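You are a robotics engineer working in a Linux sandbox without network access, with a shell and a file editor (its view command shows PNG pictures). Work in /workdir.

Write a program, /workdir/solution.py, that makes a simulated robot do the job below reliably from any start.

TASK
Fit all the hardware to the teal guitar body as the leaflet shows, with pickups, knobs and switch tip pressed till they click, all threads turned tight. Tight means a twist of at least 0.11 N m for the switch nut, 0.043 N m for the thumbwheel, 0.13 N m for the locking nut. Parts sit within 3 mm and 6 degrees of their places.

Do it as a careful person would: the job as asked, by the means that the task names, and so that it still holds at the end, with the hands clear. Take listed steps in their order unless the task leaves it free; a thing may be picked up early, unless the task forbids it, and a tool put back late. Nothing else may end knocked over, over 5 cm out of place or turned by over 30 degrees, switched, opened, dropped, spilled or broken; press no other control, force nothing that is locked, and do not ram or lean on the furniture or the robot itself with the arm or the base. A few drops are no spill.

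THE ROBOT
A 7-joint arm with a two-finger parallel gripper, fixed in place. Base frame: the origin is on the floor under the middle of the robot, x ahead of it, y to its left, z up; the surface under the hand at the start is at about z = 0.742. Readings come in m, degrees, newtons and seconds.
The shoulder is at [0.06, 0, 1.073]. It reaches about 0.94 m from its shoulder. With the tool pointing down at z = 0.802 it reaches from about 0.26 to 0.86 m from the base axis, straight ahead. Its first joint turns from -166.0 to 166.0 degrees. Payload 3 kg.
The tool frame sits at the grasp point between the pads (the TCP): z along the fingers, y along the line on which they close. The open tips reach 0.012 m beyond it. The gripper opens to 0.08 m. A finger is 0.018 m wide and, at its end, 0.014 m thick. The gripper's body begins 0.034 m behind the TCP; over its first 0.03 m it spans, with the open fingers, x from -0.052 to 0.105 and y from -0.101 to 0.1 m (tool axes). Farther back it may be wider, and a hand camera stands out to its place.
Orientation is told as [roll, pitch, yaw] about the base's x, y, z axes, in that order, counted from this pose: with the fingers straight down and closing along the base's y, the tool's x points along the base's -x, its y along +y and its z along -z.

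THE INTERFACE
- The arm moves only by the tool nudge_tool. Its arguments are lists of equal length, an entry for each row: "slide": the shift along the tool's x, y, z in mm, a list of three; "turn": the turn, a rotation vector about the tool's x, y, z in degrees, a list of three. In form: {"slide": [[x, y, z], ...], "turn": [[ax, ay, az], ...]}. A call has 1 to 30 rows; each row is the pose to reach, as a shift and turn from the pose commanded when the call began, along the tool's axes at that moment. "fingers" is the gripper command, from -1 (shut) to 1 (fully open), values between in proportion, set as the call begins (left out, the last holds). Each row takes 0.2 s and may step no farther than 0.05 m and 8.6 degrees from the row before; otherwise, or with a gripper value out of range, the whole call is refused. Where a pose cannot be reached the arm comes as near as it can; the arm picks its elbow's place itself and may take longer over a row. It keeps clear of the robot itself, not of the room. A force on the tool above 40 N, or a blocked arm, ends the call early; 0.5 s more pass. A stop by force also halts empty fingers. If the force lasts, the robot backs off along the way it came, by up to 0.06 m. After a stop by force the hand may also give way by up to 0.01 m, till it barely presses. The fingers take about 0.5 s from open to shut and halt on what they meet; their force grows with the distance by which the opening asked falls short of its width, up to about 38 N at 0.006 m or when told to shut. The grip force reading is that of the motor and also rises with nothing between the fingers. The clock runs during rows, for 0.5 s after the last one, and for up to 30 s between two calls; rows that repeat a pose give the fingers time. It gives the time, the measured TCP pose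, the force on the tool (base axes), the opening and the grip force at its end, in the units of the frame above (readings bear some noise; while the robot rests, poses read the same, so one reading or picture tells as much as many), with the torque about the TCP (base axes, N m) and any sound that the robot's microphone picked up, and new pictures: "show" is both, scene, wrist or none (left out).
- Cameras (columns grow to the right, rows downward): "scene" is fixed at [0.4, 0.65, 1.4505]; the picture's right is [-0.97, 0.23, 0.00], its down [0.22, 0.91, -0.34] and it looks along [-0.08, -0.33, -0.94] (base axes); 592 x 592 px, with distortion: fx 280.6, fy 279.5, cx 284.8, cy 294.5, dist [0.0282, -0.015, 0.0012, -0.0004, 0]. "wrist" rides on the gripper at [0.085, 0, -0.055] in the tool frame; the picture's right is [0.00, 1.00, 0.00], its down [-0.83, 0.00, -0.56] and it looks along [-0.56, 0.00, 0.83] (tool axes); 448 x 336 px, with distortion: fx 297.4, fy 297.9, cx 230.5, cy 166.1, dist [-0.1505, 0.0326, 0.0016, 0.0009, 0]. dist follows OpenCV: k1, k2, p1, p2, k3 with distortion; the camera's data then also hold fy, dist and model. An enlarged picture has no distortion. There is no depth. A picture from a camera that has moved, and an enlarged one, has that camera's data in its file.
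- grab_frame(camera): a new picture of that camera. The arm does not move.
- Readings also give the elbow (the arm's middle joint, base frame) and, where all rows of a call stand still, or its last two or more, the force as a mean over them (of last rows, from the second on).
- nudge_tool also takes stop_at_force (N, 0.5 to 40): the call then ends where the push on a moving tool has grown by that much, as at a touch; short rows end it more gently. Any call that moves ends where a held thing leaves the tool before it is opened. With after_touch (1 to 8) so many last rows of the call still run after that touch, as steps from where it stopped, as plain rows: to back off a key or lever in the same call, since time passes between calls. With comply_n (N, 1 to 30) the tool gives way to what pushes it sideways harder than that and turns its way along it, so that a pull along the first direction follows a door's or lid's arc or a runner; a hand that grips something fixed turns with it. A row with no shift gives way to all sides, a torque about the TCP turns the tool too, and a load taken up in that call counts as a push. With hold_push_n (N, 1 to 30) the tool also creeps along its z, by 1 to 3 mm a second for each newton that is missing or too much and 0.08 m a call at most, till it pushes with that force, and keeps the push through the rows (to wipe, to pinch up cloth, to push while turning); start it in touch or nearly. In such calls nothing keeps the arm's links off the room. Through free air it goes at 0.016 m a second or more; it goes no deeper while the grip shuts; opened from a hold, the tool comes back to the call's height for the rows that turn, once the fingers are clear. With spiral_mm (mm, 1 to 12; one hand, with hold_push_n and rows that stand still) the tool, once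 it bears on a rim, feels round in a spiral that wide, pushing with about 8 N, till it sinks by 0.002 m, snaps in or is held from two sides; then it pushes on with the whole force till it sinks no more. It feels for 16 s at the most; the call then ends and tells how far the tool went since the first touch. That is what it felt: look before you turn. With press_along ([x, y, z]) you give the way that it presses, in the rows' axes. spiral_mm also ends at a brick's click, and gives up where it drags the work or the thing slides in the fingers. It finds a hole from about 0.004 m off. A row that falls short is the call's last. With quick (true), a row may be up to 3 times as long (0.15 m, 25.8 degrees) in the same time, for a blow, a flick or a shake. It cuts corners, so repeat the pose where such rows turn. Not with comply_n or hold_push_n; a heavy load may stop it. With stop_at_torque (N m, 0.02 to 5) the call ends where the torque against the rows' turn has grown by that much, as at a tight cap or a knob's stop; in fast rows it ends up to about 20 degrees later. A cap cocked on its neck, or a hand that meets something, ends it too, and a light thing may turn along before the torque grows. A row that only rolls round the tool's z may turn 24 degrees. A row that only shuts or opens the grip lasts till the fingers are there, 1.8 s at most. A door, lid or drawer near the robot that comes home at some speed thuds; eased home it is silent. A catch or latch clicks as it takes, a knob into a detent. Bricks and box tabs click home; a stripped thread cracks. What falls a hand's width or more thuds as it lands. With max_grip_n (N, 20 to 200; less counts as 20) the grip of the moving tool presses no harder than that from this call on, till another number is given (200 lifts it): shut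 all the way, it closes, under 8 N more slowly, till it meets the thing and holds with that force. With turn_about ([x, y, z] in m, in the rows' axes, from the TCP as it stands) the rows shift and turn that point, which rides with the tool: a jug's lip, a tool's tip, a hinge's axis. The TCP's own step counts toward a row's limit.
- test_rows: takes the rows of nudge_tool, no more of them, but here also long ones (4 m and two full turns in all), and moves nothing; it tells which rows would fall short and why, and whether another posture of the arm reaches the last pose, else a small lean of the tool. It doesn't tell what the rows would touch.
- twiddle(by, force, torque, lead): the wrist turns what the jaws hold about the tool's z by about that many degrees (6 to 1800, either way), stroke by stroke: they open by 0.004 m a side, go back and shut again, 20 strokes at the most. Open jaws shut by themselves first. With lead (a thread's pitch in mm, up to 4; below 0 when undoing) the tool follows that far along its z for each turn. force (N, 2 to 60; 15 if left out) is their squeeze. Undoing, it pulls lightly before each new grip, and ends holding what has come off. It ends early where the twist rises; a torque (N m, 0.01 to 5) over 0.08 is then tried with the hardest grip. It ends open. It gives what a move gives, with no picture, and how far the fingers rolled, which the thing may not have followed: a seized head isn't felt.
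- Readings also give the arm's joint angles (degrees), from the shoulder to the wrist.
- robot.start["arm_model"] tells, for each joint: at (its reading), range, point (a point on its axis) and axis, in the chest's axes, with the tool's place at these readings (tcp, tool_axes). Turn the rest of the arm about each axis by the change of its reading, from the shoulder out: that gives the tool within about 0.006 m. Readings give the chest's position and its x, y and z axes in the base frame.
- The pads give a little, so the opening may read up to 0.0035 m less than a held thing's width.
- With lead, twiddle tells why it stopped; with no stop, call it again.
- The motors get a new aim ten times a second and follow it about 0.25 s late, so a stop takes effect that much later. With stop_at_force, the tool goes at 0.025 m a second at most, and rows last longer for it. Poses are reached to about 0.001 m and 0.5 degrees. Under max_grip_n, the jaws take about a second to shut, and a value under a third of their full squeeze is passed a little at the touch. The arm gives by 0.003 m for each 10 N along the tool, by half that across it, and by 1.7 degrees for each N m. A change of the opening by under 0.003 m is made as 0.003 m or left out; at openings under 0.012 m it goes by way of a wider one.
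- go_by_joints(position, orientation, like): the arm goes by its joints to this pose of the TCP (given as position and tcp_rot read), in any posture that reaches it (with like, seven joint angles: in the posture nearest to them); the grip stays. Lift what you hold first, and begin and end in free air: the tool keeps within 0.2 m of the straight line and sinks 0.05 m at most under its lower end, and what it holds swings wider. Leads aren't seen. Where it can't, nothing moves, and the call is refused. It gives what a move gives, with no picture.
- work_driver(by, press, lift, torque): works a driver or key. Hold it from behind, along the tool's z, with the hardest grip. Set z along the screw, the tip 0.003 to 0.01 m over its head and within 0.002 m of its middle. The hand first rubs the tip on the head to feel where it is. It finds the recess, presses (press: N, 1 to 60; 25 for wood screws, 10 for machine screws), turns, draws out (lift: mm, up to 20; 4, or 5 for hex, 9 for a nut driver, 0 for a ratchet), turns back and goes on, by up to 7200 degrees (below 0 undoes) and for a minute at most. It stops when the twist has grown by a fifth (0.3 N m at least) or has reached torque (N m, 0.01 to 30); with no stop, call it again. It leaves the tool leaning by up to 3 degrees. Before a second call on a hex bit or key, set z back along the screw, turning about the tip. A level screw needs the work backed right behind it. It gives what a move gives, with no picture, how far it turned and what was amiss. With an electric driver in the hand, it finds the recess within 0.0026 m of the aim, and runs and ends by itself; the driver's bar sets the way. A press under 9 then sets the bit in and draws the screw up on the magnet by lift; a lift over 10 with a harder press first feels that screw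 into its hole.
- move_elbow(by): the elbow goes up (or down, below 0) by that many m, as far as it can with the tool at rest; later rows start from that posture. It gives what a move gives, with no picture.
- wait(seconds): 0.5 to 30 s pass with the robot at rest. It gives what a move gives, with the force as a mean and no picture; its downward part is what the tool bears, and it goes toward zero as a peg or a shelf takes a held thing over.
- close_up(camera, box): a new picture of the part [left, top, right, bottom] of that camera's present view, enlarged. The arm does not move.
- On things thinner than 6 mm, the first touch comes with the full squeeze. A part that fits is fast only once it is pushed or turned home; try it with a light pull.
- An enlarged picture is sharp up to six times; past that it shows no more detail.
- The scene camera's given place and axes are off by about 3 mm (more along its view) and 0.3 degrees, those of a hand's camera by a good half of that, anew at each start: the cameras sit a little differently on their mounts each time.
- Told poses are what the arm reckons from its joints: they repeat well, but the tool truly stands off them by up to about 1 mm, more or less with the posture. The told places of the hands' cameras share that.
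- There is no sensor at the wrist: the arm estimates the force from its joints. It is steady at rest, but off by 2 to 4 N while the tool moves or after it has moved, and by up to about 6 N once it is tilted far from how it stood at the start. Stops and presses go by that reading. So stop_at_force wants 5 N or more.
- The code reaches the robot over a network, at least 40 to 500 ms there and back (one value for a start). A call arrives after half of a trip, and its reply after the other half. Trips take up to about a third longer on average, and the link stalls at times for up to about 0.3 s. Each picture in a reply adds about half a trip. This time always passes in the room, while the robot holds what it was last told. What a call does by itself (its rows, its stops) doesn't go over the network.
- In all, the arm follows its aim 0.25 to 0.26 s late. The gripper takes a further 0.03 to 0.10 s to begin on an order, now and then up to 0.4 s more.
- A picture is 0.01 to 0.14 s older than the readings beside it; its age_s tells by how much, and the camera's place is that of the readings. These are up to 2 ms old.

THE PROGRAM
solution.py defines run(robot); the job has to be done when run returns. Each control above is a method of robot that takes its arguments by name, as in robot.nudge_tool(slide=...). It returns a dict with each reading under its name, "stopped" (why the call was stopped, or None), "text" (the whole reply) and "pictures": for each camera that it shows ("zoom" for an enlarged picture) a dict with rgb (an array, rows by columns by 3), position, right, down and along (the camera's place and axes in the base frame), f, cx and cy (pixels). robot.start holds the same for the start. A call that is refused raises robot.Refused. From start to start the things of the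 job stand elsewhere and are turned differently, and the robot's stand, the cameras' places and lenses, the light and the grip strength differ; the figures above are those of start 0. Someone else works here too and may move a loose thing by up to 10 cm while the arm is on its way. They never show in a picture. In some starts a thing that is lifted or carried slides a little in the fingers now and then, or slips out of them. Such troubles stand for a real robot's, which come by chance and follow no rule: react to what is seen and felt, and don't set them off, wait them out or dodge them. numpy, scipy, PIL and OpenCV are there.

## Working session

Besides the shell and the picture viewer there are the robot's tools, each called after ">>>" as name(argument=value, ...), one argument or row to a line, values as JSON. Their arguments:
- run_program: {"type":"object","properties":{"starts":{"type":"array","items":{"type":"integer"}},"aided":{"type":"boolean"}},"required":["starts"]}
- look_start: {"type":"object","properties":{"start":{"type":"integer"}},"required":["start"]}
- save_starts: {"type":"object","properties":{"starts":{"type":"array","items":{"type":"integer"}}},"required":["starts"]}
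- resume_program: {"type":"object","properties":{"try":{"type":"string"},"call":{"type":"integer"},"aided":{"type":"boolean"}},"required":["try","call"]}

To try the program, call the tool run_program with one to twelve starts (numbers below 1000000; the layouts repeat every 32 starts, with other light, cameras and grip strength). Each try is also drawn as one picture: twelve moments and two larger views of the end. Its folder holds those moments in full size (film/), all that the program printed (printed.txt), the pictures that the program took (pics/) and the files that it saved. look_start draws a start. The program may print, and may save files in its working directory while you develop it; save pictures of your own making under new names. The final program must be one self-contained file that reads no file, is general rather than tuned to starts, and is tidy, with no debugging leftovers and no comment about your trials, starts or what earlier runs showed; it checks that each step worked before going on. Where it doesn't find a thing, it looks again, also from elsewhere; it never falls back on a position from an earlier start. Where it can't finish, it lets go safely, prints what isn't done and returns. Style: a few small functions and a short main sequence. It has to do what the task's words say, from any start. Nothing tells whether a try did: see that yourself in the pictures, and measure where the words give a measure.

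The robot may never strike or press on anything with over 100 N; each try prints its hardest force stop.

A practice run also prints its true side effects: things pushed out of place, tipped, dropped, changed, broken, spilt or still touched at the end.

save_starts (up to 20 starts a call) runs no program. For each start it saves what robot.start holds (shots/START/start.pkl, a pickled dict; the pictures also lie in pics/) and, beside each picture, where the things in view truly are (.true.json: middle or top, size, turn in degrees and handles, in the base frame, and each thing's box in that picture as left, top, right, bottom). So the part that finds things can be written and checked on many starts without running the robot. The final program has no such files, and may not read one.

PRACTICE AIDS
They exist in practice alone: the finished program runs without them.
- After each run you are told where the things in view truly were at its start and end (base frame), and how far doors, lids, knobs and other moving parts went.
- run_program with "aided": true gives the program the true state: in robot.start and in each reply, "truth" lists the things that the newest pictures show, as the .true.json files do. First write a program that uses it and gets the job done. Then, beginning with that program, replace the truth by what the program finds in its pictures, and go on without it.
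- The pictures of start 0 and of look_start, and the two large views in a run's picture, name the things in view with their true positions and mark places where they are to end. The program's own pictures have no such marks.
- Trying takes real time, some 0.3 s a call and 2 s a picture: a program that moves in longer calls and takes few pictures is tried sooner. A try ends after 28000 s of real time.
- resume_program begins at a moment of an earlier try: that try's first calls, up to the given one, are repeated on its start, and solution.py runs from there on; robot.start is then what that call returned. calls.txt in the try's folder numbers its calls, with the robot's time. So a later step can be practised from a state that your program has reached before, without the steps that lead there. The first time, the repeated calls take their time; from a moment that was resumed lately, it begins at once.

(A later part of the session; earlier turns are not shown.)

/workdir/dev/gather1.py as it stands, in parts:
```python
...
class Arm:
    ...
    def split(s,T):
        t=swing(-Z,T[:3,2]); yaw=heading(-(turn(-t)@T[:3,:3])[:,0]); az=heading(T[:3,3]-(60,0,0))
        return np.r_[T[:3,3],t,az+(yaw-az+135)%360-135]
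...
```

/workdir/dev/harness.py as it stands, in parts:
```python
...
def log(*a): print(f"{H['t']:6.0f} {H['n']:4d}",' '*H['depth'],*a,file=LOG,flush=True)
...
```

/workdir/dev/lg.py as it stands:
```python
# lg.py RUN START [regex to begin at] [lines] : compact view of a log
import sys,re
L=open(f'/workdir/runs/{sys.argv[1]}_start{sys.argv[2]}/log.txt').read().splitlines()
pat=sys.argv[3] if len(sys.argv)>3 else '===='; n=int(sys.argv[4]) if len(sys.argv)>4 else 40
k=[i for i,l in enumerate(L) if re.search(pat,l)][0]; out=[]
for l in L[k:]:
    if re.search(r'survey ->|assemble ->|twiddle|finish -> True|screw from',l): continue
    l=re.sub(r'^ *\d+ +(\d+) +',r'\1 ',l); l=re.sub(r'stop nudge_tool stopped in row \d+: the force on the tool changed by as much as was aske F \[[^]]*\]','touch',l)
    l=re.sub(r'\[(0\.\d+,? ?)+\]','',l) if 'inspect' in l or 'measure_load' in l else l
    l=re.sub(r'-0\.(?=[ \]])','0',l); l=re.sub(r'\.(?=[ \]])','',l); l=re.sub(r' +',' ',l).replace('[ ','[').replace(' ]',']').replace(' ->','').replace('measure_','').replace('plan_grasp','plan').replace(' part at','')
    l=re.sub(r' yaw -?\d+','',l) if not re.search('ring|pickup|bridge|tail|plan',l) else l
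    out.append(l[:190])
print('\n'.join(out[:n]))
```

```bash
cd /workdir; for s in 1 12; do echo "=== $s"; python3 dev/lg.py 017 $s ==== 70; done
```

```text
=== 1
89 assemble ==== bridge (66, 37, 0)
94 seat (66, 37, 0) off [0.7 -0.5 2.1].0 [0.5]
98 seat (66, -37, 0) off [0.6 -0.3 1.6].0 [0.5]
104 inspect bridge True score 0.47 [381.3 -108.2 -36.3] tilt 90 yaw 166 [bridge err [-0.2 -0.3 0.2] tilt 90 yaw -112]
104 plan lean 0 yaw 78 open 20 [0 0 8] axis [-90 0 0] depths [0 0 0] reach -154
107 stop touch at [381.5 -108.2 -21.9]
108 stop touch at [381.6 -108.2 -21.9]
109 pick False shut -1.0 w 20.9 empty
115 inspect bridge True score 0.47 [381.4 -108.1 -36.2] tilt 90 yaw 157 [bridge err [-0.1 -0.2 0.2] tilt 90 yaw -112]
115 plan lean 0 yaw 78 open 20 [0 0 8] axis [-90 0 0] depths [0 0 0] reach -154
118 stop touch at [381.6 -108 -22.1]
119 stop touch at [381.5 -108 -22.1]
120 pick False shut -1.0 w 20.2 empty
126 inspect bridge True score 0.47 [381.3 -108.1 -36.3] tilt 90 yaw 174 [bridge err [-0.2 -0.2 0.2] tilt 90 yaw -112]
126 plan lean 0 yaw 234 open 26 [0 0 8] axis [82.2 -36.6 0] depths [0 0 0] reach -154
129 stop touch at [381.1 -107.8 -22.1]
130 stop touch at [381.1 -107.9 -22]
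131 pick False shut -1.0 w 26.4 empty
138 inspect bridge True score 0.47 [381.2 -108 -36.2] tilt 90 yaw 159 [bridge err [-0.3 -0.1 0.3] tilt 90 yaw -112]
138 plan lean 0 yaw 78 open 20 [13.2 0 8] axis [-90 0 0] depths [0 0 0] reach -165
142 stop touch at [383.5 -95.4 -22.2]
143 stop touch at [383.7 -95.2 -22.1]
144 pick False shut -1.0 w 20.4 empty
150 inspect bridge True score 0.48 [381.3 -108.1 -36.2] tilt 90 yaw 142 [bridge err [-0.1 -0.2 0.3] tilt 90 yaw -112]
150 plan lean 0 yaw 78 open 20 [-13.2 0 8] axis [-90 0 0] depths [0 0 0] reach -144
153 stop touch at [378.5 -121.3 -22.3]
154 stop touch at [378.4 -121.3 -22.3]
155 pick False shut -1.0 w 20.2 empty
161 inspect bridge True score 0.46 [381.4 -108.1 -36.2] tilt 90 yaw 165 [bridge err [-0.1 -0.3 0.3] tilt 90 yaw -112]
161 plan lean 0 yaw 78 open 20 [26.4 0 8] axis [-90 0 0] depths [0 0 0] reach -176
166 pick True shut 12.5 w 12.5 [381.6 -108.7 -1.1] tilt 90
166 set_down 
169 load [26.7 0 7.5] axis [-93.4 0 0] was [26.3 0 8.3] w 12.5 [bridge err [0.8 -0.4 0.7] tilt 91 yaw -85]
171 stop touch at [45.2 -99.8 16.1]
179 inspect bridge True score 0.56 [71.5 -99.2 7.5] tilt 89 yaw -84 [bridge err [0.4 0 0] tilt 90 yaw -90]
179 topple 
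185 unwind [-2.6, -1.9, 46.6, 143.3, 2.5, 38.1, -2.5] [19.4, -1.4, 24.7, 143.2, 1.2, 38.0, -1.5]
189 inspect bridge True score 0.42 [71.9 -111.2 6.9] tilt 82 yaw 94 [bridge err [0.1 1.5 -0.6] tilt 90 yaw -90]
189 topple 
195 unwind [0.9, -1.8, 43.3, 143.1, 2.0, 38.5, -2.2] [19.8, -1.5, 24.3, 143.2, 1.1, 38.3, -1.5]
200 inspect bridge True score 0.59 [71.8 -127.1 7.4] tilt 91 yaw -88 [bridge err [0.7 -3.9 -0.1] tilt 90 yaw -70]
200 plan lean 1 yaw 179 open 20 [0 0 8] axis [90 0 0] depths [0 0 0] reach -1
205 pick True shut 12.5 w 12.5 [71.7 -127.6 42.1] tilt 91
205 set_down 
207 load [-0.1 0 8.7] axis [90 0 0] was [-0.1 0 8.7] w 12.5 [bridge err [0.2 0.2 -1.2] tilt 92 yaw -85]
209 stop touch at [72.3 -99.7 16.2]
218 inspect bridge True score 0.52 [72.2 -103.9 7.8] tilt 90 yaw -73 [bridge err [0.4 -3.9 0.3] tilt 90 yaw -90]
218 topple 
226 inspect bridge True score 0.50 [72.2 -86.8 7.9] tilt 88 yaw 93 [bridge err tilt 90 yaw -90]
226 topple 
234 inspect bridge False score 0.20 [72.2 -99.8 7.5] tilt 2 yaw 90 [bridge err [0.4 0.1 0] tilt 90 yaw -90]
234 survey [72 -100]
256 unwind [5.8, -1.7, 38.3, 143.2, 1.7, 38.3, -2.1] [26.6, -1.4, 17.4, 143.2, 0.8, 38.3, -1.3]
262 inspect bridge True score 0.58 [72.1 -103.9 7.2] tilt 91 yaw -86 [bridge err [0.3 -3.9 -0.3] tilt 90 yaw -90]
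262 topple 
266 assemble TROUBLE it could not be picked up
266 assemble ==== switch tip (-128.8, -88, 0)
270 seat (-128.8, -88, 0) off [0 -0.1 0.5].0 [0.34]
275 inspect switch tip True score 0.43 [-391.8 76.7 -33.7] tilt 180 [switch tip err [-0.1 -0.1 0.8] tilt 180]
275 plan lean 20 yaw 180 open 18 [0 0 9] axis [0 -160 0] depths [0 0 0] reach -118
280 pick True shut 9.4 w 9.4 [-392 76.6 0.7] tilt 180
280 set_down 
283 load [-0.9 0.1 8.9] axis [-13.7 -158.7 0] was [-1 0 9.1] w 9.4 [switch tip err [-0.4 0.3 0.6] tilt 112]
286 stop touch at [71.6 -94.3 25.4]
294 inspect switch tip True score 0.37 [72.6 -109.4 10.5] tilt 180 [switch tip err [0.1 -0.3 0] tilt 180]
294 plan lean 12 yaw 87 open 18 [0 0 9] axis [0 168 0] depths [0 1.2 5.2] reach -63
299 pick True shut 9.4 w 9.4 [72.5 -109.3 46] tilt 180
299 set_down 
301 load [-0.7 0 9.3] axis [0.6 167.6 0] was [-0.5 0 8.6] w 9.4 [switch tip err [0.1 0.3 -0.2] tilt 120]
304 stop touch at [65.4 -102.5 28.8]
=== 12
91 assemble ==== tailpiece (115, 41, 0)
96 seat (115, 41, 0) off [-0.1 0.1 -0.2].0 [0.49]
100 seat (115, -41, 0) off [0 0 -0.3].0 [0.4]
105 inspect tailpiece True score 0.49 [296.5 237.4 -36.6] tilt 1 yaw 138 [tailpiece err [-0.1 0.4 0.8] tilt 0 yaw 138]
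105 plan lean 13 yaw 23 open 32 [-27.7 12.9 6.3] axis [8.9 -8 0] depths [3.5 3.8 5] reach -50
108 stop touch at [278.1 214.3 -24.5]
113 pick True shut 16.9 w 16.9 [299.9 226.6 -8.4] tilt 10
113 set_down 
114 stop stopped in row 8: the force on the tool passed its limit at 40 N (the at [226.2 122.9 18.1]
114 travel MISSED [98.3 -100 50.5] at [226.2 122.9 18.1] joints [26.6, 39.5, 11.4, 105.5, -0.6, 32.9, 13.1]
115 load [-25.9 -0.1 9.2] axis [6.5 -9.5 0] was [-27.5 0 10.3] w 16.9 [tailpiece err [1.1 0.5 0.9] tilt 10 yaw 156]
116 stop stopped in row 13: the force on the tool passed its limit at 45 N (the at [187.1 62.1 31.1]
117 stop touch at [181.7 51.9 30]
124 inspect tailpiece False score 0.16 [72 -100 7.5] tilt 0 yaw -167 [no truth]
124 survey [72 -100]
146 unwind [-12.7, 19.6, 68.2, 130.6, -26.3, 45.0, 28.6] [48.2, 7.1, 6.8, 131.8, -1.0, 41.2, 10.7]
152 inspect tailpiece False score 0.19 [227.8 -101.4 -36.1] tilt 2 yaw 180 [no truth]
158 inspect tailpiece False score 0.00 [205.3 12.5 -34.6] tilt 87 yaw -5 [no truth]
158 survey [0 -55]
179 survey [0 60]
181 unwind [-50.1, -28.6, 103.7, 129.8, 37.5, 49.2, -15.9] [48.9, 7.3, 6.1, 131.6, -1.0, 41.4, 11.0]
202 survey [-540 -55]
223 survey [540 -55]
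244 survey [540 165]
265 assemble TROUBLE it was not found
265 assemble ==== bridge (66, 37, 0)
268 unwind [86.5, 8.3, -31.5, 132.1, 6.2, 40.9, 5.5] [50.5, 7.2, 4.5, 131.6, -1.0, 41.5, 10.7]
272 travel MISSED [59.5 37 89.6] at [58.2 38.9 93.1] joints [28.9, 21.9, 24.5, 123.4, -6.0, 35.9, -78.0]
278 travel MISSED [66 43.5 89.6] at [67.4 40.9 83.3] joints [48.9, 20.1, 4.5, 126.6, -5.9, 28.2, 12.6]
289 seat TROUBLE its place on the body was not found
289 assemble TROUBLE its place on the body was not found
```

```bash
cd /workdir; for s in 30 23; do echo "=== $s"; python3 dev/lg.py 017 $s ==== 70; done
```

```text
=== 30
91 assemble ==== bridge (66, 37, 0)
96 seat (66, 37, 0) off [0.3 -0.1 0].0 [0.56]
98 unwind [107.3, -0.3, -51.3, 141.7, -0.4, 38.4, 11.2] [107.2, -0.5, -51.3, 141.7, -0.6, 38.6, 11.3]
102 seat (66, -37, 0) off [0.2 -0.1 0.1].0 [0.55]
109 inspect bridge True score 0.48 [379.3 155.4 -38.1] tilt 89 yaw 40 [bridge err [0.8 0.3 -0.4] tilt 90 yaw -163]
109 plan lean 1 yaw 143 open 20 [0 0 8] axis [-90 0 0] depths [0 0 0] reach -121
112 stop touch at [379.8 155.4 -23.4]
113 stop touch at [378.9 155.1 -23.5]
114 pick False shut -1.0 w 20.3 empty
120 inspect bridge True score 0.47 [379.3 155.5 -38] tilt 89 yaw 38 [bridge err [0.9 0.4 -0.3] tilt 90 yaw -163]
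120 plan lean 1 yaw -26 open 22 [0 0 8] axis [88 18.7 0] depths [0 0 0] reach -121
126 pick True shut 12.5 w 12.5 [379.4 155 -3.4] tilt 89
126 set_down 
129 load [-3.4 0.2 9.5] axis [89.2 -0.2 0] was [-0.2 0 8.7] w 12.5 [bridge err [-2.1 0.1 -1.2] tilt 91 yaw 75]
131 stop touch at [75.6 -100.4 14.6]
135 unwind [111.2, -0.1, -55.2, 141.3, 0.1, 39.1, 11.1] [111.2, -0.1, -55.2, 141.3, 0.1, 39.0, 11.0]
141 inspect bridge True score 0.54 [74.4 -100.5 6] tilt 90 yaw -88 [bridge err [0.5 0 -0.3] tilt 90 yaw 90]
141 topple 
148 unwind [146.3, -33.3, -90.5, 138.5, -44.6, 50.9, 42.5] [65.4, -0.2, -9.2, 141.6, -0.5, 38.6, 11.4]
152 inspect bridge True score 0.51 [74.4 -87.1 5.2] tilt 90 yaw -126 [bridge err [-0.2 -0.1 -1.1] tilt 90 yaw 90]
152 topple 
160 inspect bridge True score 0.56 [74.5 -73.8 6.2] tilt 91 yaw -89 [bridge err [0.7 -0.2 0] tilt 90 yaw 90]
160 plan lean 1 yaw 180 open 20 [0 0 8] axis [90 0 0] depths [0 0 0] reach -59
165 pick True shut 12.5 w 12.5 [74.5 -74 40.6] tilt 91
165 set_down 
167 load [-0.3 0.1 10.4] axis [89.8 0.1 0] was [0 0 8.4] w 12.5 [bridge err [0 -0.5 -0.4] tilt 90 yaw -35]
169 stop touch at [72.4 -99.2 16.5]
177 inspect bridge True score 0.53 [72.5 -100 5.9] tilt 90 yaw 105 [bridge err [0.7 -0.3 -0.3] tilt 90 yaw 90]
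177 topple 
183 unwind [108.2, -0.3, -52.3, 141.4, 0.0, 39.0, 11.0] [108.2, -0.5, -52.2, 141.6, -0.9, 38.7, 11.8]
187 inspect bridge True score 0.57 [72 -86 6.2] tilt 91 yaw -92 [bridge err [0.3 -0.4 -0.1] tilt 90 yaw 90]
187 plan lean 1 yaw 180 open 20 [0 0 8] axis [90 0 0] depths [0 0 0] reach -49
192 pick True shut 12.5 w 12.5 [72.7 -85.9 41] tilt 90
192 set_down 
194 load [-1.5 0.1 8.6] axis [88.7 0 0] was [0 0 8] w 12.5 [bridge err [-1.2 -0.2 -1.2] tilt 89 yaw -102]
196 stop touch at [73.2 -99.2 14.3]
201 unwind [146.3, -22.4, -91.0, 139.7, -33.1, 44.9, 35.0] [66.0, -0.2, -10.0, 141.7, -0.1, 38.4, 11.0]
207 inspect bridge True score 0.55 [73 -99.5 5.9] tilt 90 yaw -6 [bridge err [0.6 -0.4 -0.4] tilt 90 yaw 90]
207 topple 
215 inspect bridge True score 0.56 [72.8 -86.7 6.1] tilt 91 yaw -90 [bridge err [0.4 -0.4 -0.2] tilt 90 yaw 90]
215 topple 
224 inspect bridge True score 0.55 [73.5 -73.1 6.3] tilt 90 yaw -77 [bridge err [0.4 -0.3 0] tilt 90 yaw 90]
224 plan lean 0 yaw 180 open 20 [0 0 8] axis [90 0 0] depths [0 0 0] reach -61
229 pick True shut 12.5 w 12.5 [73.6 -73 41.2] tilt 91
229 set_down 
231 load [-0.4 0.1 8.1] axis [89.4 0.2 0] was [0.1 0 8.1] w 12.5 [bridge err [0.2 0.3 -0.6] tilt 90 yaw 58]
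233 stop touch at [72.7 -100 14.3]
237 unwind [103.8, -0.5, -47.6, 141.7, -1.3, 38.5, 12.5] [103.7, -0.3, -47.7, 141.5, -0.3, 38.7, 11.4]
243 inspect bridge True score 0.55 [72.6 -100.2 6] tilt 90 yaw 93 [bridge err [0.2 0.3 -0.3] tilt 90 yaw 90]
243 topple 
249 unwind [146.3, 7.6, -89.6, 141.2, 11.7, 39.4, 2.6] [81.4, -0.2, -25.4, 141.6, 0.1, 38.8, 10.9]
253 inspect bridge True score 0.57 [72.5 -86.9 6.2] tilt 91 yaw -84 [bridge err [0.8 0.1 -0.1] tilt 90 yaw 91]
253 topple 
257 assemble TROUBLE it could not be picked up
257 assemble ==== switch tip (-128.8, -88, 0)
259 unwind [93.1, -0.5, -37.0, 141.7, -0.6, 38.6, 11.7] [93.1, -0.3, -37.0, 141.8, -0.5, 38.3, 11.6]
264 seat (-128.8, -88, 0) off [-0.4 0.1 -0.5].0 [0.37]
270 inspect switch tip True score 0.50 [-387.4 -117.1 -39] tilt 90 [switch tip err [0.4 -0.1 -0.2] tilt 90]
270 plan lean 26 yaw 198 open 18 [-3 0 10.2] axis [0 64 0] depths [0 0 0] reach -78
275 pick True shut 9.4 w 9.4 [-387.7 -117.5 -3.8] tilt 90
275 set_down 
276 short [-20.3, 98.6, 76.0, 161.1, -140.8, 128.1, 118.4] [40.3 -107.6 42.7]
277 travel MISSED [65.7 -106.3 44.3] at [40 -107.6 42.6] joints [-20.2, 98.6, 76.0, 161.1, -140.7, 128.1, 118.4]
278 load [-2.4 0 10.3] axis [0.2 65.3 0] was [-2.4 0 9.9] w 9.4 [switch tip err [-0.1 0.3 0] tilt 20]
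279 short [-22.0, 98.7, 74.7, 161.7, -143.1, 127.1, 118.5] [45.4 -106.3 39.6]
281 short [-24.2, 98.0, 72.4, 162.2, -145.9, 125.0, 119.3] [54.3 -104.8 31.4]
286 unwind [-30.0, 80.3, 97.1, 134.6, -78.1, 88.3, 60.3] [38.7, -0.3, 17.4, 141.7, -0.2, 38.5, 11.1]
290 inspect switch tip True score 0.39 [60.2 -100.7 8.9] tilt 0 [switch tip err [0.5 -0.3 0.6] tilt 0]
290 plan lean 0 yaw 87 open 16 [0 0 11] axis [0 0 0] depths [0 0 0] reach -38
295 pick True shut 9.4 w 9.4 [60.2 -101.5 43.2] tilt 0
=== 23
96 assemble ==== washer (-128.8, -88, 0)
100 seat (-128.8, -88, 0) off [-0.1 0.2 0.2].0 [0.39]
104 inspect washer True score 0.54 [-357.6 -117.5 -26.7] tilt 0 [washer err [1.3 -0.6 -0.3] tilt 0]
104 plan lean 0 yaw 60 open 40 [0 0 9] axis [0 0 0] depths [0 0 0] reach -213
109 pick True shut 30.4 w 30.4 [-357.5 -117.2 7.9] tilt 0
111 load [-0.2 0 9.6] axis [-0.4 -0.4 0] was [0.2 0 9.4] w 30.4 [washer err [1.3 0.1 -0.7] tilt 1]
114 lower True w 31.2 [-129 -88 5.1] tilt 0 place [-128.9 -87.8 0.2]
120 inspect washer True score 0.39 [-128.7 -88.3 2.6] tilt 0 [washer err [0.3 -0.6 -0.1] tilt 0]
120 assemble ==== switch nut (-128.8, -88, 0)
124 inspect switch nut True score 0.50 [-305.6 -118.6 -24.5] tilt 0 [switch nut err [0.9 -0.4 -0.1] tilt 0]
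124 plan lean 0 yaw 91 open 25 [0 0 9.5] axis [0 0 0] depths [0 0 0] reach -199
129 pick True shut 17.9 w 17.9 [-305.4 -118.3 10.4] tilt 1
131 load [0 0 9.5] axis [0.1 -0.2 0] was [-0.1 0 9.6] w 17.9 [switch nut err [1.3 -0.4 -0.4] tilt 1]
134 stop touch at [-128.5 -87.8 22]
134 lower True w 17.9 [-128.5 -87.8 12.5] tilt 0 place [-128.9 -87.8 0.2]
161 screw True
166 inspect switch nut True score 0.45 [-127.9 -88.9 6.2] tilt 0 [switch nut err [0.5 -0.4 -0.4] tilt 0]
166 assemble ==== switch tip (-128.8, -88, 0)
172 inspect switch tip True score 0.49 [-231.5 -173.2 -37.7] tilt 90 [switch tip err [0.7 -0.5 -0.3] tilt 90]
172 plan lean 34 yaw 203 open 18 [-3 0 10.2] axis [0 56 0] depths [0 0 0] reach -164
177 pick True shut 9.1 w 9.1 [-231.5 -173.4 -2.8] tilt 90
177 set_down 
179 load [-2.9 0 10.5] axis [0.5 56.4 0] was [-3.2 0 10.3] w 9.1 [switch tip err [0.3 0.1 -0.2] tilt 8]
181 stop touch at [79.8 -104.4 16.2]
184 short [-0.1, 29.8, 32.9, 116.3, -163.6, -32.5, 118.6] [70.2 -60.5 100]
185 travel MISSED [60 -10 150] at [70 -60.5 100] joints [-0.1, 29.8, 32.9, 116.3, -163.6, -32.6, 118.6]
186 unwind [-0.1, 29.8, 32.9, 116.3, -163.6, -32.6, 118.6] [30.7, 6.2, 13.3, 133.6, -2.0, 40.4, 0.6]
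190 inspect switch tip True score 0.47 [73.2 -100.9 9.8] tilt 0 [switch tip err [0 -0.5 -0.9] tilt 0]
190 plan lean 0 yaw 94 open 16 [0 0 11] axis [0 0 0] depths [0 0 0] reach -77
195 pick True shut 9.5 w 9.5 [73 -100.6 44.3] tilt 0
197 load [-0.4 0 11] axis [0.1 -0.2 0] was [-0.4 0 10.9] w 9.5 [switch tip err [0.2 0.1 0] tilt 0]
200 stop touch at [-128.5 -88.2 45.3]
201 heard snap
201 stop touch at [-128.2 -88.6 38.6]
201 lower True w 9.5 [-128.2 -88.1 27.7] tilt 0 place [-128.9 -87.8 0.2]
201 press None tool [-128.2 -88.6 38.6] w 9.5 [-128.2 -88.1 27.7] tilt 0
208 inspect switch tip True score 0.56 [-127.9 -88.6 27.7] tilt 3 [switch tip err [0.5 -0.1 -0.9] tilt 2]
```

```bash
cd /workdir; python3 dev/lg.py 017 30 "295 +pick" 30; echo; python3 dev/lg.py 017 1 " 304 " 60 | grep -v "unwind\|plan" | cut -c1-130; echo; python3 dev/lg.py 017 21 ==== 40
```

```text
295 pick True shut 9.4 w 9.4 [60.2 -101.5 43.2] tilt 0
298 load [0.1 0 10.2] axis [0 0 0] was [0.3 0 10.8] w 9.4 [switch tip err [0.1 -0.2 0.3] tilt 1]
301 stop touch at [-129.1 -87.9 41.9]
302 heard snap
302 stop touch at [-129.1 -87.7 34.8]
302 lower True w 9.4 [-129.1 -87.9 24.6] tilt 0 place [-129.2 -87.9 -0.5]
302 press None tool [-129.1 -87.7 34.8] w 9.4 [-129.1 -87.9 24.6] tilt 0
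308 inspect switch tip True score 0.38 [-129 -88.1 24.6] tilt 1 [switch tip err [0.8 -0.2 0.4] tilt 1]

200 inspect bridge True score 0.59 [71.8 -127.1 7.4] tilt 91 yaw -88 [bridge err [0.7 -3.9 -0.1] tilt 90 yaw -70]
205 pick True shut 12.5 w 12.5 [71.7 -127.6 42.1] tilt 91
205 set_down 
207 load [-0.1 0 8.7] axis [90 0 0] was [-0.1 0 8.7] w 12.5 [bridge err [0.2 0.2 -1.2] tilt 92 yaw -85]
209 stop touch at [72.3 -99.7 16.2]
218 inspect bridge True score 0.52 [72.2 -103.9 7.8] tilt 90 yaw -73 [bridge err [0.4 -3.9 0.3] tilt 90 yaw -90]
218 topple 
226 inspect bridge True score 0.50 [72.2 -86.8 7.9] tilt 88 yaw 93 [bridge err tilt 90 yaw -90]
226 topple 
234 inspect bridge False score 0.20 [72.2 -99.8 7.5] tilt 2 yaw 90 [bridge err [0.4 0.1 0] tilt 90 yaw -90]
234 survey [72 -100]
262 inspect bridge True score 0.58 [72.1 -103.9 7.2] tilt 91 yaw -86 [bridge err [0.3 -3.9 -0.3] tilt 90 yaw -90]
262 topple 
266 assemble TROUBLE it could not be picked up
266 assemble ==== switch tip (-128.8, -88, 0)
270 seat (-128.8, -88, 0) off [0 -0.1 0.5].0 [0.34]
275 inspect switch tip True score 0.43 [-391.8 76.7 -33.7] tilt 180 [switch tip err [-0.1 -0.1 0.8] tilt 180]
280 pick True shut 9.4 w 9.4 [-392 76.6 0.7] tilt 180
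280 set_down 
283 load [-0.9 0.1 8.9] axis [-13.7 -158.7 0] was [-1 0 9.1] w 9.4 [switch tip err [-0.4 0.3 0.6] tilt 112]
286 stop touch at [71.6 -94.3 25.4]
294 inspect switch tip True score 0.37 [72.6 -109.4 10.5] tilt 180 [switch tip err [0.1 -0.3 0] tilt 180]
299 pick True shut 9.4 w 9.4 [72.5 -109.3 46] tilt 180
299 set_down 
301 load [-0.7 0 9.3] axis [0.6 167.6 0] was [-0.5 0 8.6] w 9.4 [switch tip err [0.1 0.3 -0.2] tilt 120]
304 stop touch at [65.4 -102.5 28.8]
306 short [145.4, 46.6, -72.6, 161.2, -9.5, 15.7, 114.7] [65.4 -102.2 50.6]
315 inspect switch tip True score 0.45 [64.4 -102.9 6.5] tilt 88 [switch tip err [-0.3 -0.2 0] tilt 88]
318 stop touch at [70.7 -108.3 24.3]
319 stop touch at [70.5 -108.3 24.3]
320 pick False shut -1.0 w 17.5 empty
326 inspect switch tip True score 0.43 [64.4 -102.6 6.1] tilt 88 [switch tip err [-0.3 0.1 -0.4] tilt 88]
329 stop touch at [66.8 -108.5 23.4]
330 stop touch at [66.9 -108.6 23.4]
331 pick False shut -1.0 w 18.0 empty
339 inspect switch tip True score 0.38 [64.9 -103.8 6.4] tilt 90 [switch tip err [0.2 0.4 -0.1] tilt 90]
342 stop touch at [68.7 -108.6 23.5]
343 stop touch at [69 -108.8 23.5]
344 pick False shut -1.0 w 17.3 empty
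350 inspect switch tip True score 0.43 [64.9 -103.7 6.3] tilt 90 [switch tip err [0.2 0.5 -0.2] tilt 90]
353 stop touch at [68.8 -109.5 23.6]
354 stop touch at [68.7 -109.5 23.5]
355 pick False shut -1.0 w 17.8 empty
361 inspect switch tip True score 0.31 [64.9 -103.8 6.3] tilt 90 [switch tip err [0.2 0.3 -0.2] tilt 90]
364 stop touch at [68.5 -108.3 23.4]
365 stop touch at [68.8 -108.7 23.4]
366 pick False shut -1.0 w 17.8 empty
372 inspect switch tip True score 0.44 [64.8 -103.8 6.3] tilt 90 [switch tip err [0.1 0.4 -0.2] tilt 90]

91 assemble ==== bridge pickup (15.3, 0, 0)
95 seat (15.3, 0, 0) off [0.1 0 0.4].0 [0.89]
101 inspect bridge pickup True score 0.74 [-284.6 226.6 -30.5] tilt 1 yaw 87 [bridge pickup err [-0.7 0.6 0.2] tilt 0 yaw -93]
101 plan lean 32 yaw 25 open 56 [22.4 9.2 11.5] axis [26.3 16.6 0] depths [5.7 5.7 28.9] reach 2
104 stop touch at [-262.3 216.3 -11.6]
105 stop touch at [-262 217.9 -11.6]
106 pick False shut -1.0 w 56.0 empty
112 inspect bridge pickup True score 0.74 [-284.5 226.7 -30.5] tilt 1 yaw 87 [bridge pickup err [-0.7 0.6 0.2] tilt 0 yaw -93]
112 plan lean 32 yaw 25 open 56 [22.4 9.2 11.5] axis [26.3 16.6 0] depths [5.7 5.7 28.8] reach 2
116 stop touch at [-262.9 217.7 -11.3]
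117 stop touch at [-262.2 218 -11.2]
118 pick False shut -1.0 w 56.0 empty
123 inspect bridge pickup True score 0.74 [-284.6 226.5 -30.5] tilt 1 yaw 87 [bridge pickup err [-0.8 0.5 0.2] tilt 0 yaw -93]
123 plan lean 32 yaw 25 open 56 [22.4 9.2 11.5] axis [26.3 16.6 0] depths [5.7 5.7 28.9] reach 2
128 stop touch at [-261.7 216.1 -11.5]
129 stop touch at [-262 218.6 -11.7]
131 pick False shut -1.0 w 56.0 empty
136 inspect bridge pickup True score 0.74 [-284.5 226.5 -30.6] tilt 1 yaw 87 [bridge pickup err [-0.7 0.5 0.1] tilt 0 yaw -93]
136 plan lean 32 yaw 25 open 56 [22.4 9.2 11.5] axis [26.3 16.6 0] depths [5.8 5.8 29] reach 2
141 stop touch at [-261.7 217.7 -11.3]
142 stop touch at [-261.9 217.8 -11.4]
144 pick False shut -1.0 w 56.0 empty
150 inspect bridge pickup True score 0.74 [-284.5 226.6 -30.5] tilt 1 yaw 87 [bridge pickup err [-0.7 0.6 0.2] tilt 0 yaw -93]
150 plan TROUBLE it lies where the hand cannot take it
150 pick TROUBLE it lies where the hand cannot take it
150 assemble TROUBLE it lies where the hand cannot take it
150 assemble ==== neck pickup (-74.7, 0, 0)
154 seat (-74.7, 0, 0) off [0 0.4 0.3].1 [0.85]
158 inspect neck pickup True score 0.53 [-290.6 63.2 -22.2] tilt 0 yaw 119 [neck pickup err [-0.5 0.1 0.5] tilt 0 yaw 119]
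158 plan lean 0 yaw 29 open 37 [0 0 17] axis [0 0 0] depths [0 0 0] reach -57
164 pick True shut 29.1 w 29.1 [-290.5 63.1 12.6] tilt 0
166 load [0.7 0 16.6] axis [-0.2 0.6 0] was [0.5 0 17] w 29.1 [neck pickup err [-0.6 0.1 1] tilt 0 yaw 180]
169 stop touch at [-75 0.6 29.2]
170 stop touch at [-74.7 0.3 28.2]
171 spiral stopped in row 1: it sank and bears again, or is held from two sides; the commanded pose is now the measured one 0]] | stopped in row 1: it sank and bears again, or is held from t
173 stop touch at [-74.7 0.2 16.2]
173 lower True w 29.1 [-74.6 -0.5 -0.4] tilt 0 place [-74.7 0.4 0.3]
174 heard snap
174 stop touch at [-74.8 0.4 14.8]
174 press None tool [-74.8 0.4 14.8] w 29.1 [-74.7 -0.3 -1.8] tilt 1
```

```bash
cd /workdir; python3 dev/lg.py 017 7 ==== 90 | cut -c1-170; grep twiddle runs/017_start7/log.txt | cut -c1-200
```

```text
89 assemble ==== locking nut (115, 41, 0)
94 seat (115, 41, 0) off [0.3 -0.1 -0.1].0 [0.49]
96 unwind [21.2, 14.3, 23.4, 123.0, -8.2, 44.1, 4.7] [43.5, 13.2, 0.7, 123.1, -0.2, 43.7, -1.0]
101 inspect locking nut True score 0.45 [276.2 40.6 -28.9] tilt 0 [locking nut err [-0.2 0.7 0.2] tilt 0]
101 plan lean 0 yaw 56 open 25 [0 0 13] axis [0 0 0] depths [0 0 4.2] reach -134
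106 pick True shut 16.8 w 16.8 [276.1 40.2 6.8] tilt 0
108 load [-0.1 0 13.1] axis [0.2 -0.6 0] was [0.2 0 12.8] w 16.8 [locking nut err tilt 1]
111 stop touch at [115.4 40.6 44.1]
111 lower True w 16.7 [115.5 40.5 31] tilt 0 place [115.3 40.9 -0.1]
137 screw True
142 inspect locking nut True score 0.44 [115.6 40.4 25.2] tilt 1 [locking nut err tilt 0]
142 assemble ==== locking nut (115, -41, 0)
146 seat (115, -41, 0) off [0.4 -0.5 -0.1].0 [0.39]
152 inspect locking nut True score 0.51 [372.5 -57.3 -35.2] tilt 87 [locking nut err [0 0.5 -0.1] tilt 87]
152 plan lean 31 yaw 175 open 25 [0 0 9] axis [0 -56 0] depths [0 0 0] reach -117
159 pick True shut 16.8 w 16.8 [372.4 -57.5 0.6] tilt 87
159 set_down 
161 load [-0.7 0 7.3] axis [-0.1 -66.5 0] was [-0.6 0 8.8] w 16.8 [locking nut err [-0.5 1.2 0.9] tilt 9]
164 stop touch at [66.6 -100.2 15]
171 inspect locking nut True score 0.43 [72 -100 6.9] tilt 0 [locking nut err [0 0.6 -0.1] tilt 0]
171 plan lean 0 yaw 88 open 25 [0 0 13] axis [0 0 0] depths [0 0 0] reach -128
177 pick True shut 16.7 w 16.7 [71.2 -100.1 42.1] tilt 0
179 load [0.6 0 11.8] axis [0.4 -0.2 0] was [0.2 0 12.3] w 16.7 [locking nut err tilt 0]
182 stop touch at [115.2 -40.6 42.7]
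182 lower True w 16.7 [115.1 -41.2 30.9] tilt 0 place [115.4 -41.5 -0.1]
214 screw False
219 inspect locking nut True score 0.38 [115.7 -41.8 24.7] tilt 1 [locking nut err [0.6 0.1 -0.2] tilt 0]
229 screw False
234 inspect locking nut True score 0.40 [115.7 -41.9 24.9] tilt 1 [locking nut err [-0.2 0.7 0] tilt 0]
244 screw False
249 inspect locking nut True score 0.38 [115.9 -41.8 24.9] tilt 0 [locking nut err [0.1 0.8 0] tilt 0]
249 finish TROUBLE it would not go home
249 assemble TROUBLE it would not go home
249 assemble ==== switch tip (-128.8, -88, 0)
253 seat (-128.8, -88, 0) off [0.3 -0.3 -0.4].0 [0.42]
260 inspect switch tip True score 0.54 [-276.2 188.1 -39] tilt 90 [switch tip err tilt 90]
260 plan lean 18 yaw 15 open 18 [-6 0 10.2] axis [4 -103.7 0] depths [1.9 1.9 30.8] reach -1
264 stop touch at [-278.5 185.6 -25.6]
269 pick True shut 9.4 w 9.4 [-277 188.8 -6.5] tilt 90
269 set_down 
273 load [-5.8 0 12.1] axis [2.7 -104.2 0] was [-5.8 0 12.5] w 9.2 [switch tip err [-0.3 0.4 0] tilt 56]
275 stop touch at [67.3 -99.7 21.3]
283 inspect switch tip True score 0.58 [75.7 -102.3 5.2] tilt 90 [switch tip err tilt 90]
283 plan lean 34 yaw -3 open 18 [-3 0 10.2] axis [0 56 0] depths [0 0 0] reach -145
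288 pick True shut 9.5 w 9.5 [75.6 -101.7 39.9] tilt 90
288 set_down 
290 load [-1.8 0 8.9] axis [0.1 56.5 0] was [-3.1 0 10.3] w 9.5 [switch tip err [0.4 0.8 0] tilt 8]
292 stop touch at [79.3 -104.1 14.7]
298 inspect switch tip True score 0.49 [73.8 -101 8.5] tilt 0 [switch tip err [-0.3 0.3 -0.5] tilt 0]
298 plan lean 0 yaw 86 open 16 [0 0 11] axis [0 0 0] depths [0 0 0] reach -126
303 pick True shut 9.4 w 9.4 [73.5 -100.8 43.3] tilt 0
305 load [0 0 10.4] axis [0 0.1 0] was [0 0 10.9] w 9.4 [switch tip err [0 -0.1 0.3] tilt 0]
308 stop touch at [-128.6 -88.4 41.8]
309 heard snap
309 stop touch at [-128.5 -88.6 34.7]
309 lower True w 9.5 [-128.5 -88.6 24.3] tilt 0 place [-128.5 -88.3 -0.4]
309 press None tool [-128.5 -88.6 34.7] w 9.5 [-128.5 -88.6 24.3] tilt 0
315 inspect switch tip True score 0.56 [-128.3 -88.2 24.5] tilt 2 [switch tip err [-0.2 0.2 0.6] tilt 2]
   267  137    twiddle the twist at the wrist rose to the torque asked for 0.8226
   454  208    twiddle  0.8226
   493  210    twiddle  0.8231
   530  212    twiddle  0.8226
   568  214    twiddle  0.8229
   619  223    twiddle  0.8230
   658  225    twiddle  0.8226
   697  227    twiddle  0.8225
   736  229    twiddle  0.8229
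   786  238    twiddle  0.8226
   827  240    twiddle  0.8229
   866  242    twiddle  0.8225
   906  244    twiddle  0.8230
```

```bash
cd /workdir; ls runs/017_start7 | head -8; sed -n 180,216p runs/017_start7/calls.txt | cut -c1-230; cat dev/x4.py | head -60
```

```text
calls.txt
film
film.png
log.txt
o001_seat.jpg
o002_seat.jpg
o003_in_lockingnut.jpg
o004_in_lockingnut.jpg
180 344.5 s nudge_tool
181 345.9 s nudge_tool
182 347.7 s nudge_tool
183 349.0 s nudge_tool
184 350.2 s nudge_tool
185 353.2 s nudge_tool
186 354.2 s nudge_tool
187 358.7 s nudge_tool
188 363.5 s nudge_tool
189 364.5 s nudge_tool
190 368.7 s nudge_tool
191 372.9 s nudge_tool
192 373.9 s nudge_tool
193 378.4 s nudge_tool
194 382.5 s nudge_tool
195 383.6 s nudge_tool
196 387.9 s nudge_tool
197 392.1 s nudge_tool
198 393.2 s nudge_tool
199 397.4 s nudge_tool
200 402.4 s nudge_tool
201 403.4 s nudge_tool
202 407.8 s nudge_tool
203 412.1 s nudge_tool
204 413.1 s nudge_tool
205 417.5 s nudge_tool
206 420.5 s nudge_tool
207 422.1 s nudge_tool
208 453.9 s twiddle
209 458.0 s nudge_tool
210 493.2 s twiddle
211 497.4 s nudge_tool
212 530.5 s twiddle
213 534.7 s nudge_tool
214 568.4 s twiddle
215 570.0 s nudge_tool
216 573.4 s nudge_tool
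def run(robot):
    import os
    n=int(os.getcwd().split('start')[-1])//32
    a=start(robot); robot=a.robot; S=SHAPES; ANY=(5,5,5,15,15,15)
    a.move(pose(apply(BODY,(0,0,160)),upright(45))); a.move(aim(apply(BODY,(100,-70,0)),150,-45,10,drop=20)); calibrate(a)
    def get(name,T,yaw,up,w,give=(5,5,5,.1,.1,.1),g=20):
        over(a,T[:3,3],yaw); T=look(a,name,S[name],T,(yaw+70,yaw),80,give); return pick(a,name,T,yaw,up,w,max_grip_n=g)
    def peg(sh,xy,give=(5,5,5,.1,.1,.1)):
        over(a,apply(BODY,(*xy,0)),45); return look(a,'peg',sh,BODY@pose((*xy,0)),(-25,65),70,give)
    def tr(name,p):
        t=robot.grab_frame(camera='wrist').get('truth'); t=t['things'] if isinstance(t,dict) else t
        return [(x['yaw'],x['centre'][2]) for x in t if x['name']==name and np.linalg.norm(np.array(x['centre'][:2])*1000-p[:2])<8]
    def spin(name,P,D,lead,total):
        az=heading(P[:3,3]-SHOULDER); t0=a.reply['time_s']; z=a.tool[2,3]; done=0
        for k in range(12):
            y0=posture(a.tool,a.reply['joint angles'][6])[6]; by=min(y0-(az-95),total-done); c=int(by/23)+1
            a.rows([pose((*P[:2,3],z),upright(y0))]*3*(k>0)+[pose((*P[:2,3],z-lead*by*(i+1)/c/360),upright(y0-by*(i+1)/c)) for i in range(c)],fingers=(D-4)/40-1,max_grip_n=200,stop_at_torque=.3)
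            y1=posture(a.tool,a.reply['joint angles'][6])[6]; done+=y0-y1; z-=lead*(y0-y1)/360
            say(a,f'stroke {y0-y1:.0f} {a.tool[:3,3]-P[:3,3]} j7 {a.reply["joint angles"][6]}')
            top=az+190 if done<total-5 and not a.reply['stopped'] else az+90; c=int(abs(top-y1)/23)+1
            a.rows([a.tool]*3+[pose((*P[:2,3],z),upright(y1+(top-y1)*(i+1)/c)) for i in range(c)],fingers=(D+9)/40-1)
            if top<az+100: break
        print('spun',done,a.reply['time_s']-t0,tr(name,P[:3,3]))
    def ladder(name,P,h,lead,up):
        seat(a,name,P,h); g=shifted(P,Z*(h+up))
        for tq in (.05,.12,.2,.3,.5,.9):
            a.move(pose(g[:3,3],a.tool[:3,:3]))
            a.note(robot.twiddle(by=720,force=15,torque=tq,lead=lead)); r=a.reply
            print(name,tq,r['fingers rolled'],r['strokes'],(r['stopped'] or '')[:90],snd(r),tr(name,P[:3,3]),r['time_s'])
            if snd(r) and 'crack' in str(snd(r)): break
        seat(a,name,P,h); a.move(shifted(a.tool,Z*40))
    def press(G,P,fs=(15,25,35)):
        for f in fs:
            a.move(shifted(a.tool,-Z*16),pace=1.5,stop_at_force=f); say(a,f'press {f} centre {(a.tool@G)[2,3]-P[2,3]:.2f}')
    def yaw_for(G,P):
        R=goal_for(G,P,45); return 45+(heading(P[:3,0])-heading((R@G)[:3,0])+90)%180-90
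    if n==0:
        P=peg(POST,(66,37)); G=get('thumbwheel',pose((518.6,261.1,757.3)),45,9,19); down(a,'',G,P,21.6,4,150)
        spin('thumbwheel',P,19,.7,1900); ladder('thumbwheel',P,5,.7,9)
    if n==1:
        P=peg(LEVER,(-128.8,-88)); G=get('washer',pose((28.1,587.5,755.2)),90,9,33); down(a,'',G,P,25.1,3,90); free(a); seat(a,'washer',P,1)
        G=get('switch nut',pose((64.9,550.8,757.7)),90,9.5,19); down(a,'',G,P,27.8,4,150); inhand(a,'sn',S['switch nut'],G)
        spin('switch nut',P,19,1.0,900); seat(a,'switch nut',P,6); ladder('switch nut',P,5.1,1.0,9.5)
    if n==2:
        P=peg(Shape(1.).mark(3,(0,0,0),core=(15,40)),(15.3,0),(5,5,5,.1,.1,2))
        G=get('bridge pickup',pose((194.4,688.6,760),turn(Z*45)),135,17,35,(5,5,5,.1,.1,3),40); down(a,'',G,P,13,-10,yaw_for(G,P)); inhand(a,'bp',S['bridge pickup'],G); press(G,P); inhand(a,'bp',S['bridge pickup'],G); free(a); seat(a,'bridge pickup',P,-3,span=8)
        G=get('large ring',pose((145,639.2,756.6),turn(Z*45)),135,9,49,(5,5,5,.1,.1,3)); down(a,'',G,P,16,2,yaw_for(G,P)); free(a); seat(a,'large ring',P,3)
    if n==3:
        P=peg(POT,(154.8,85.8)); G=get('volume knob',pose((511.4,149.5,754.6)),0,10,25,g=40); down(a,'',G,P,21,5,0); press(G,P); inhand(a,'k',S['volume knob'],G); free(a); seat(a,'volume knob',P,10)
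        ax=turn(Z*134.4)@X; T=pose((15,645.8,744.5),turn(swing(Z,ax))); over(a,T[:3,3],134); T=look(a,'tip',S['switch tip'],T,(60,134),90,(5,5,5,5,5,10)); ax=T[:3,2]; h=heading(ax)
        R=upright(h)@turn(Y*42); print('z',R[:,2],'x',R[:,0],'ax',ax); g=pose(T[:3,3]-R[:,2]*11+ax*3,R); print('tcp',g[:3,3])
        a.move(shifted(g,Z*60),fingers=-.4); a.move(shifted(g,Z*8),pace=10); a.move(g,pace=4,stop_at_force=8); say(a,'tipdown',g); print(a.reply['joint angles'])
        G=inverse(a.tool)@T; G[1,3]=0; a.grip(0,max_grip_n=20); a.move(shifted(a.tool,Z*100),pace=15); G=inhand(a,'tip',S['switch tip'],G)
        Q=BODY@pose((70,-100,0)); R=upright(45)@turn(Y*-35); print('axis then',R@G[:3,2]); g=pose(Q[:3,3]+Z*9.5-R@G[:3,3],R)
        a.move(shifted(g,Z*80)); a.move(shifted(g,Z*8),pace=10); a.move(shifted(g,-Z*3),pace=2,stop_at_force=6); say(a,'set',g); print(a.reply['joint angles']); free(a,10)
        T=look(a,'tip',S['switch tip'],shifted(Q,Z*8.5),(160,90),60,span=8); P=peg(LEVER,(-128.8,-88)); G=pick(a,'switch tip',T,90,11,10.4,max_grip_n=40)
        down(a,'',G,P,32.8,20,90); press(G,P,(12,20,30)); inhand(a,'tip',S['switch tip'],G); free(a); seat(a,'switch tip',P,25)
    if n==4:
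        P=peg(STUD,(115,-41)); G=get('locking nut',pose((578,222.9,754.3)),45,13.5,18); down(a,'',G,P,35.2,24,150)
        spin('locking nut',P,18,1.0,1900); ladder('locking nut',P,25,1.0,13.5)
```

```bash
cd /workdir; for d in runs/016_* runs/017_*; do python3 - $d <<'E'
import sys,re
d=sys.argv[1]; C=[l.split() for l in open(d+'/calls.txt') if l[0].isdigit()]
L=open(d+'/log.txt').read().splitlines(); name=None; out=[]
for l in L:
    m=re.search(r'==== (.*?) \(',l)
    if m: name=m[1]
    if 'twiddle' in l:
        n=int(l.split()[1]); out.append(f"{name[:6]} {float(C[n-1][1])-float(C[n-2][1]):.0f}{'' if 'asked' in l else '!'}")
if out: print(d,*out,sep=' | ')
E
done; grep -h "fingers rolled\|twiddle" runs/014_start0/printed.txt | head -3 | cut -c1-300; head -30 runs/014_start128/printed.txt | cut -c1-260
```

```text
runs/016_start0 | thumbw 33! | thumbw 26! | lockin 24! | lockin 28!
runs/016_start1 | thumbw 31! | thumbw 16! | lockin 26! | lockin 37! | lockin 37! | lockin 32! | lockin 34! | lockin 26! | lockin 35! | lockin 34! | lockin 35!
runs/016_start2 | thumbw 25! | thumbw 66!
runs/016_start23 | switch 26!
runs/016_start33 | switch 24!
runs/016_start9 | switch 26!
runs/017_start23 | switch 26
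runs/017_start7 | lockin 27 | lockin 32! | lockin 35! | lockin 33! | lockin 34! | lockin 34! | lockin 35! | lockin 34! | lockin 35! | lockin 34! | lockin 36! | lockin 35! | lockin 36!
mount [ 0.62 -0.43 -0.01] [ 0. -0.  0.] 0.75
look peg [411.61 331.73 783.52] -45.0 0.1 0.42
look locking nut [578.39 222.9  754.52] 0.0 0.0 0.4
inhand locking nut [ 0.5  -0.   12.67] was [-0.03  0.   13.08] turn [-0.4   0.11 -0.5 ] 0.53 w 17.0
touch err [ 0.12 -0.03 -3.39] [-0.17 -0.29  0.2 ] F [-0.2 -1.6  0.7] tq [0.17, -0.17, 0.09] w 17.0 15.9 t 57.9 stopped in row 5: the force on the tool changed by as much a 
   centre height 31.816783062104378
stroke 202 [-0.01 -0.13 44.08] j7 86.2  F [ 0.4 -1.   0.8] tq [0.06, 0.0, 0.03] w 17.0 16.2 t 60.7  
stroke 285 [-0.11 -0.03 43.18] j7 87.1  F [-0.3  0.6  4.3] tq [-0.05, -0.04, 0.13] w 17.0 16.2 t 69.1  
stroke 67 [ 0.39 -0.33 42.78] j7 -113.2  F [0.2 0.1 0.5] tq [-0.12, 0.1, 0.07] w 17.0 18.8 t 75.5 stopped in row 7: the torque grew by the amount asked; the c 
spun 554.102792583381 19.699999999999996 [(-89.0, 0.813)]
seat locking nut [ 0.17 -0.17 29.4 ] 0.4 0.51
locking nut 0.05 409.0 12   [(-137.0, 0.812)] 146.3
locking nut 0.12 720.0 5   [(-127.0, 0.81)] 187.9
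locking nut 0.2 530.0 5 the twist at the wrist rose to the torque asked for  [(106.0, 0.809)] 237.2
locking nut 0.3 720.0 6   [(106.0, 0.809)] 288.7
locking nut 0.5 720.0 6   [(106.0, 0.809)] 338.9
locking nut 0.9 720.0 6   [(106.0, 0.809)] 388.8
seat locking nut [-0.12 -0.58 25.36] 0.5 0.5
```

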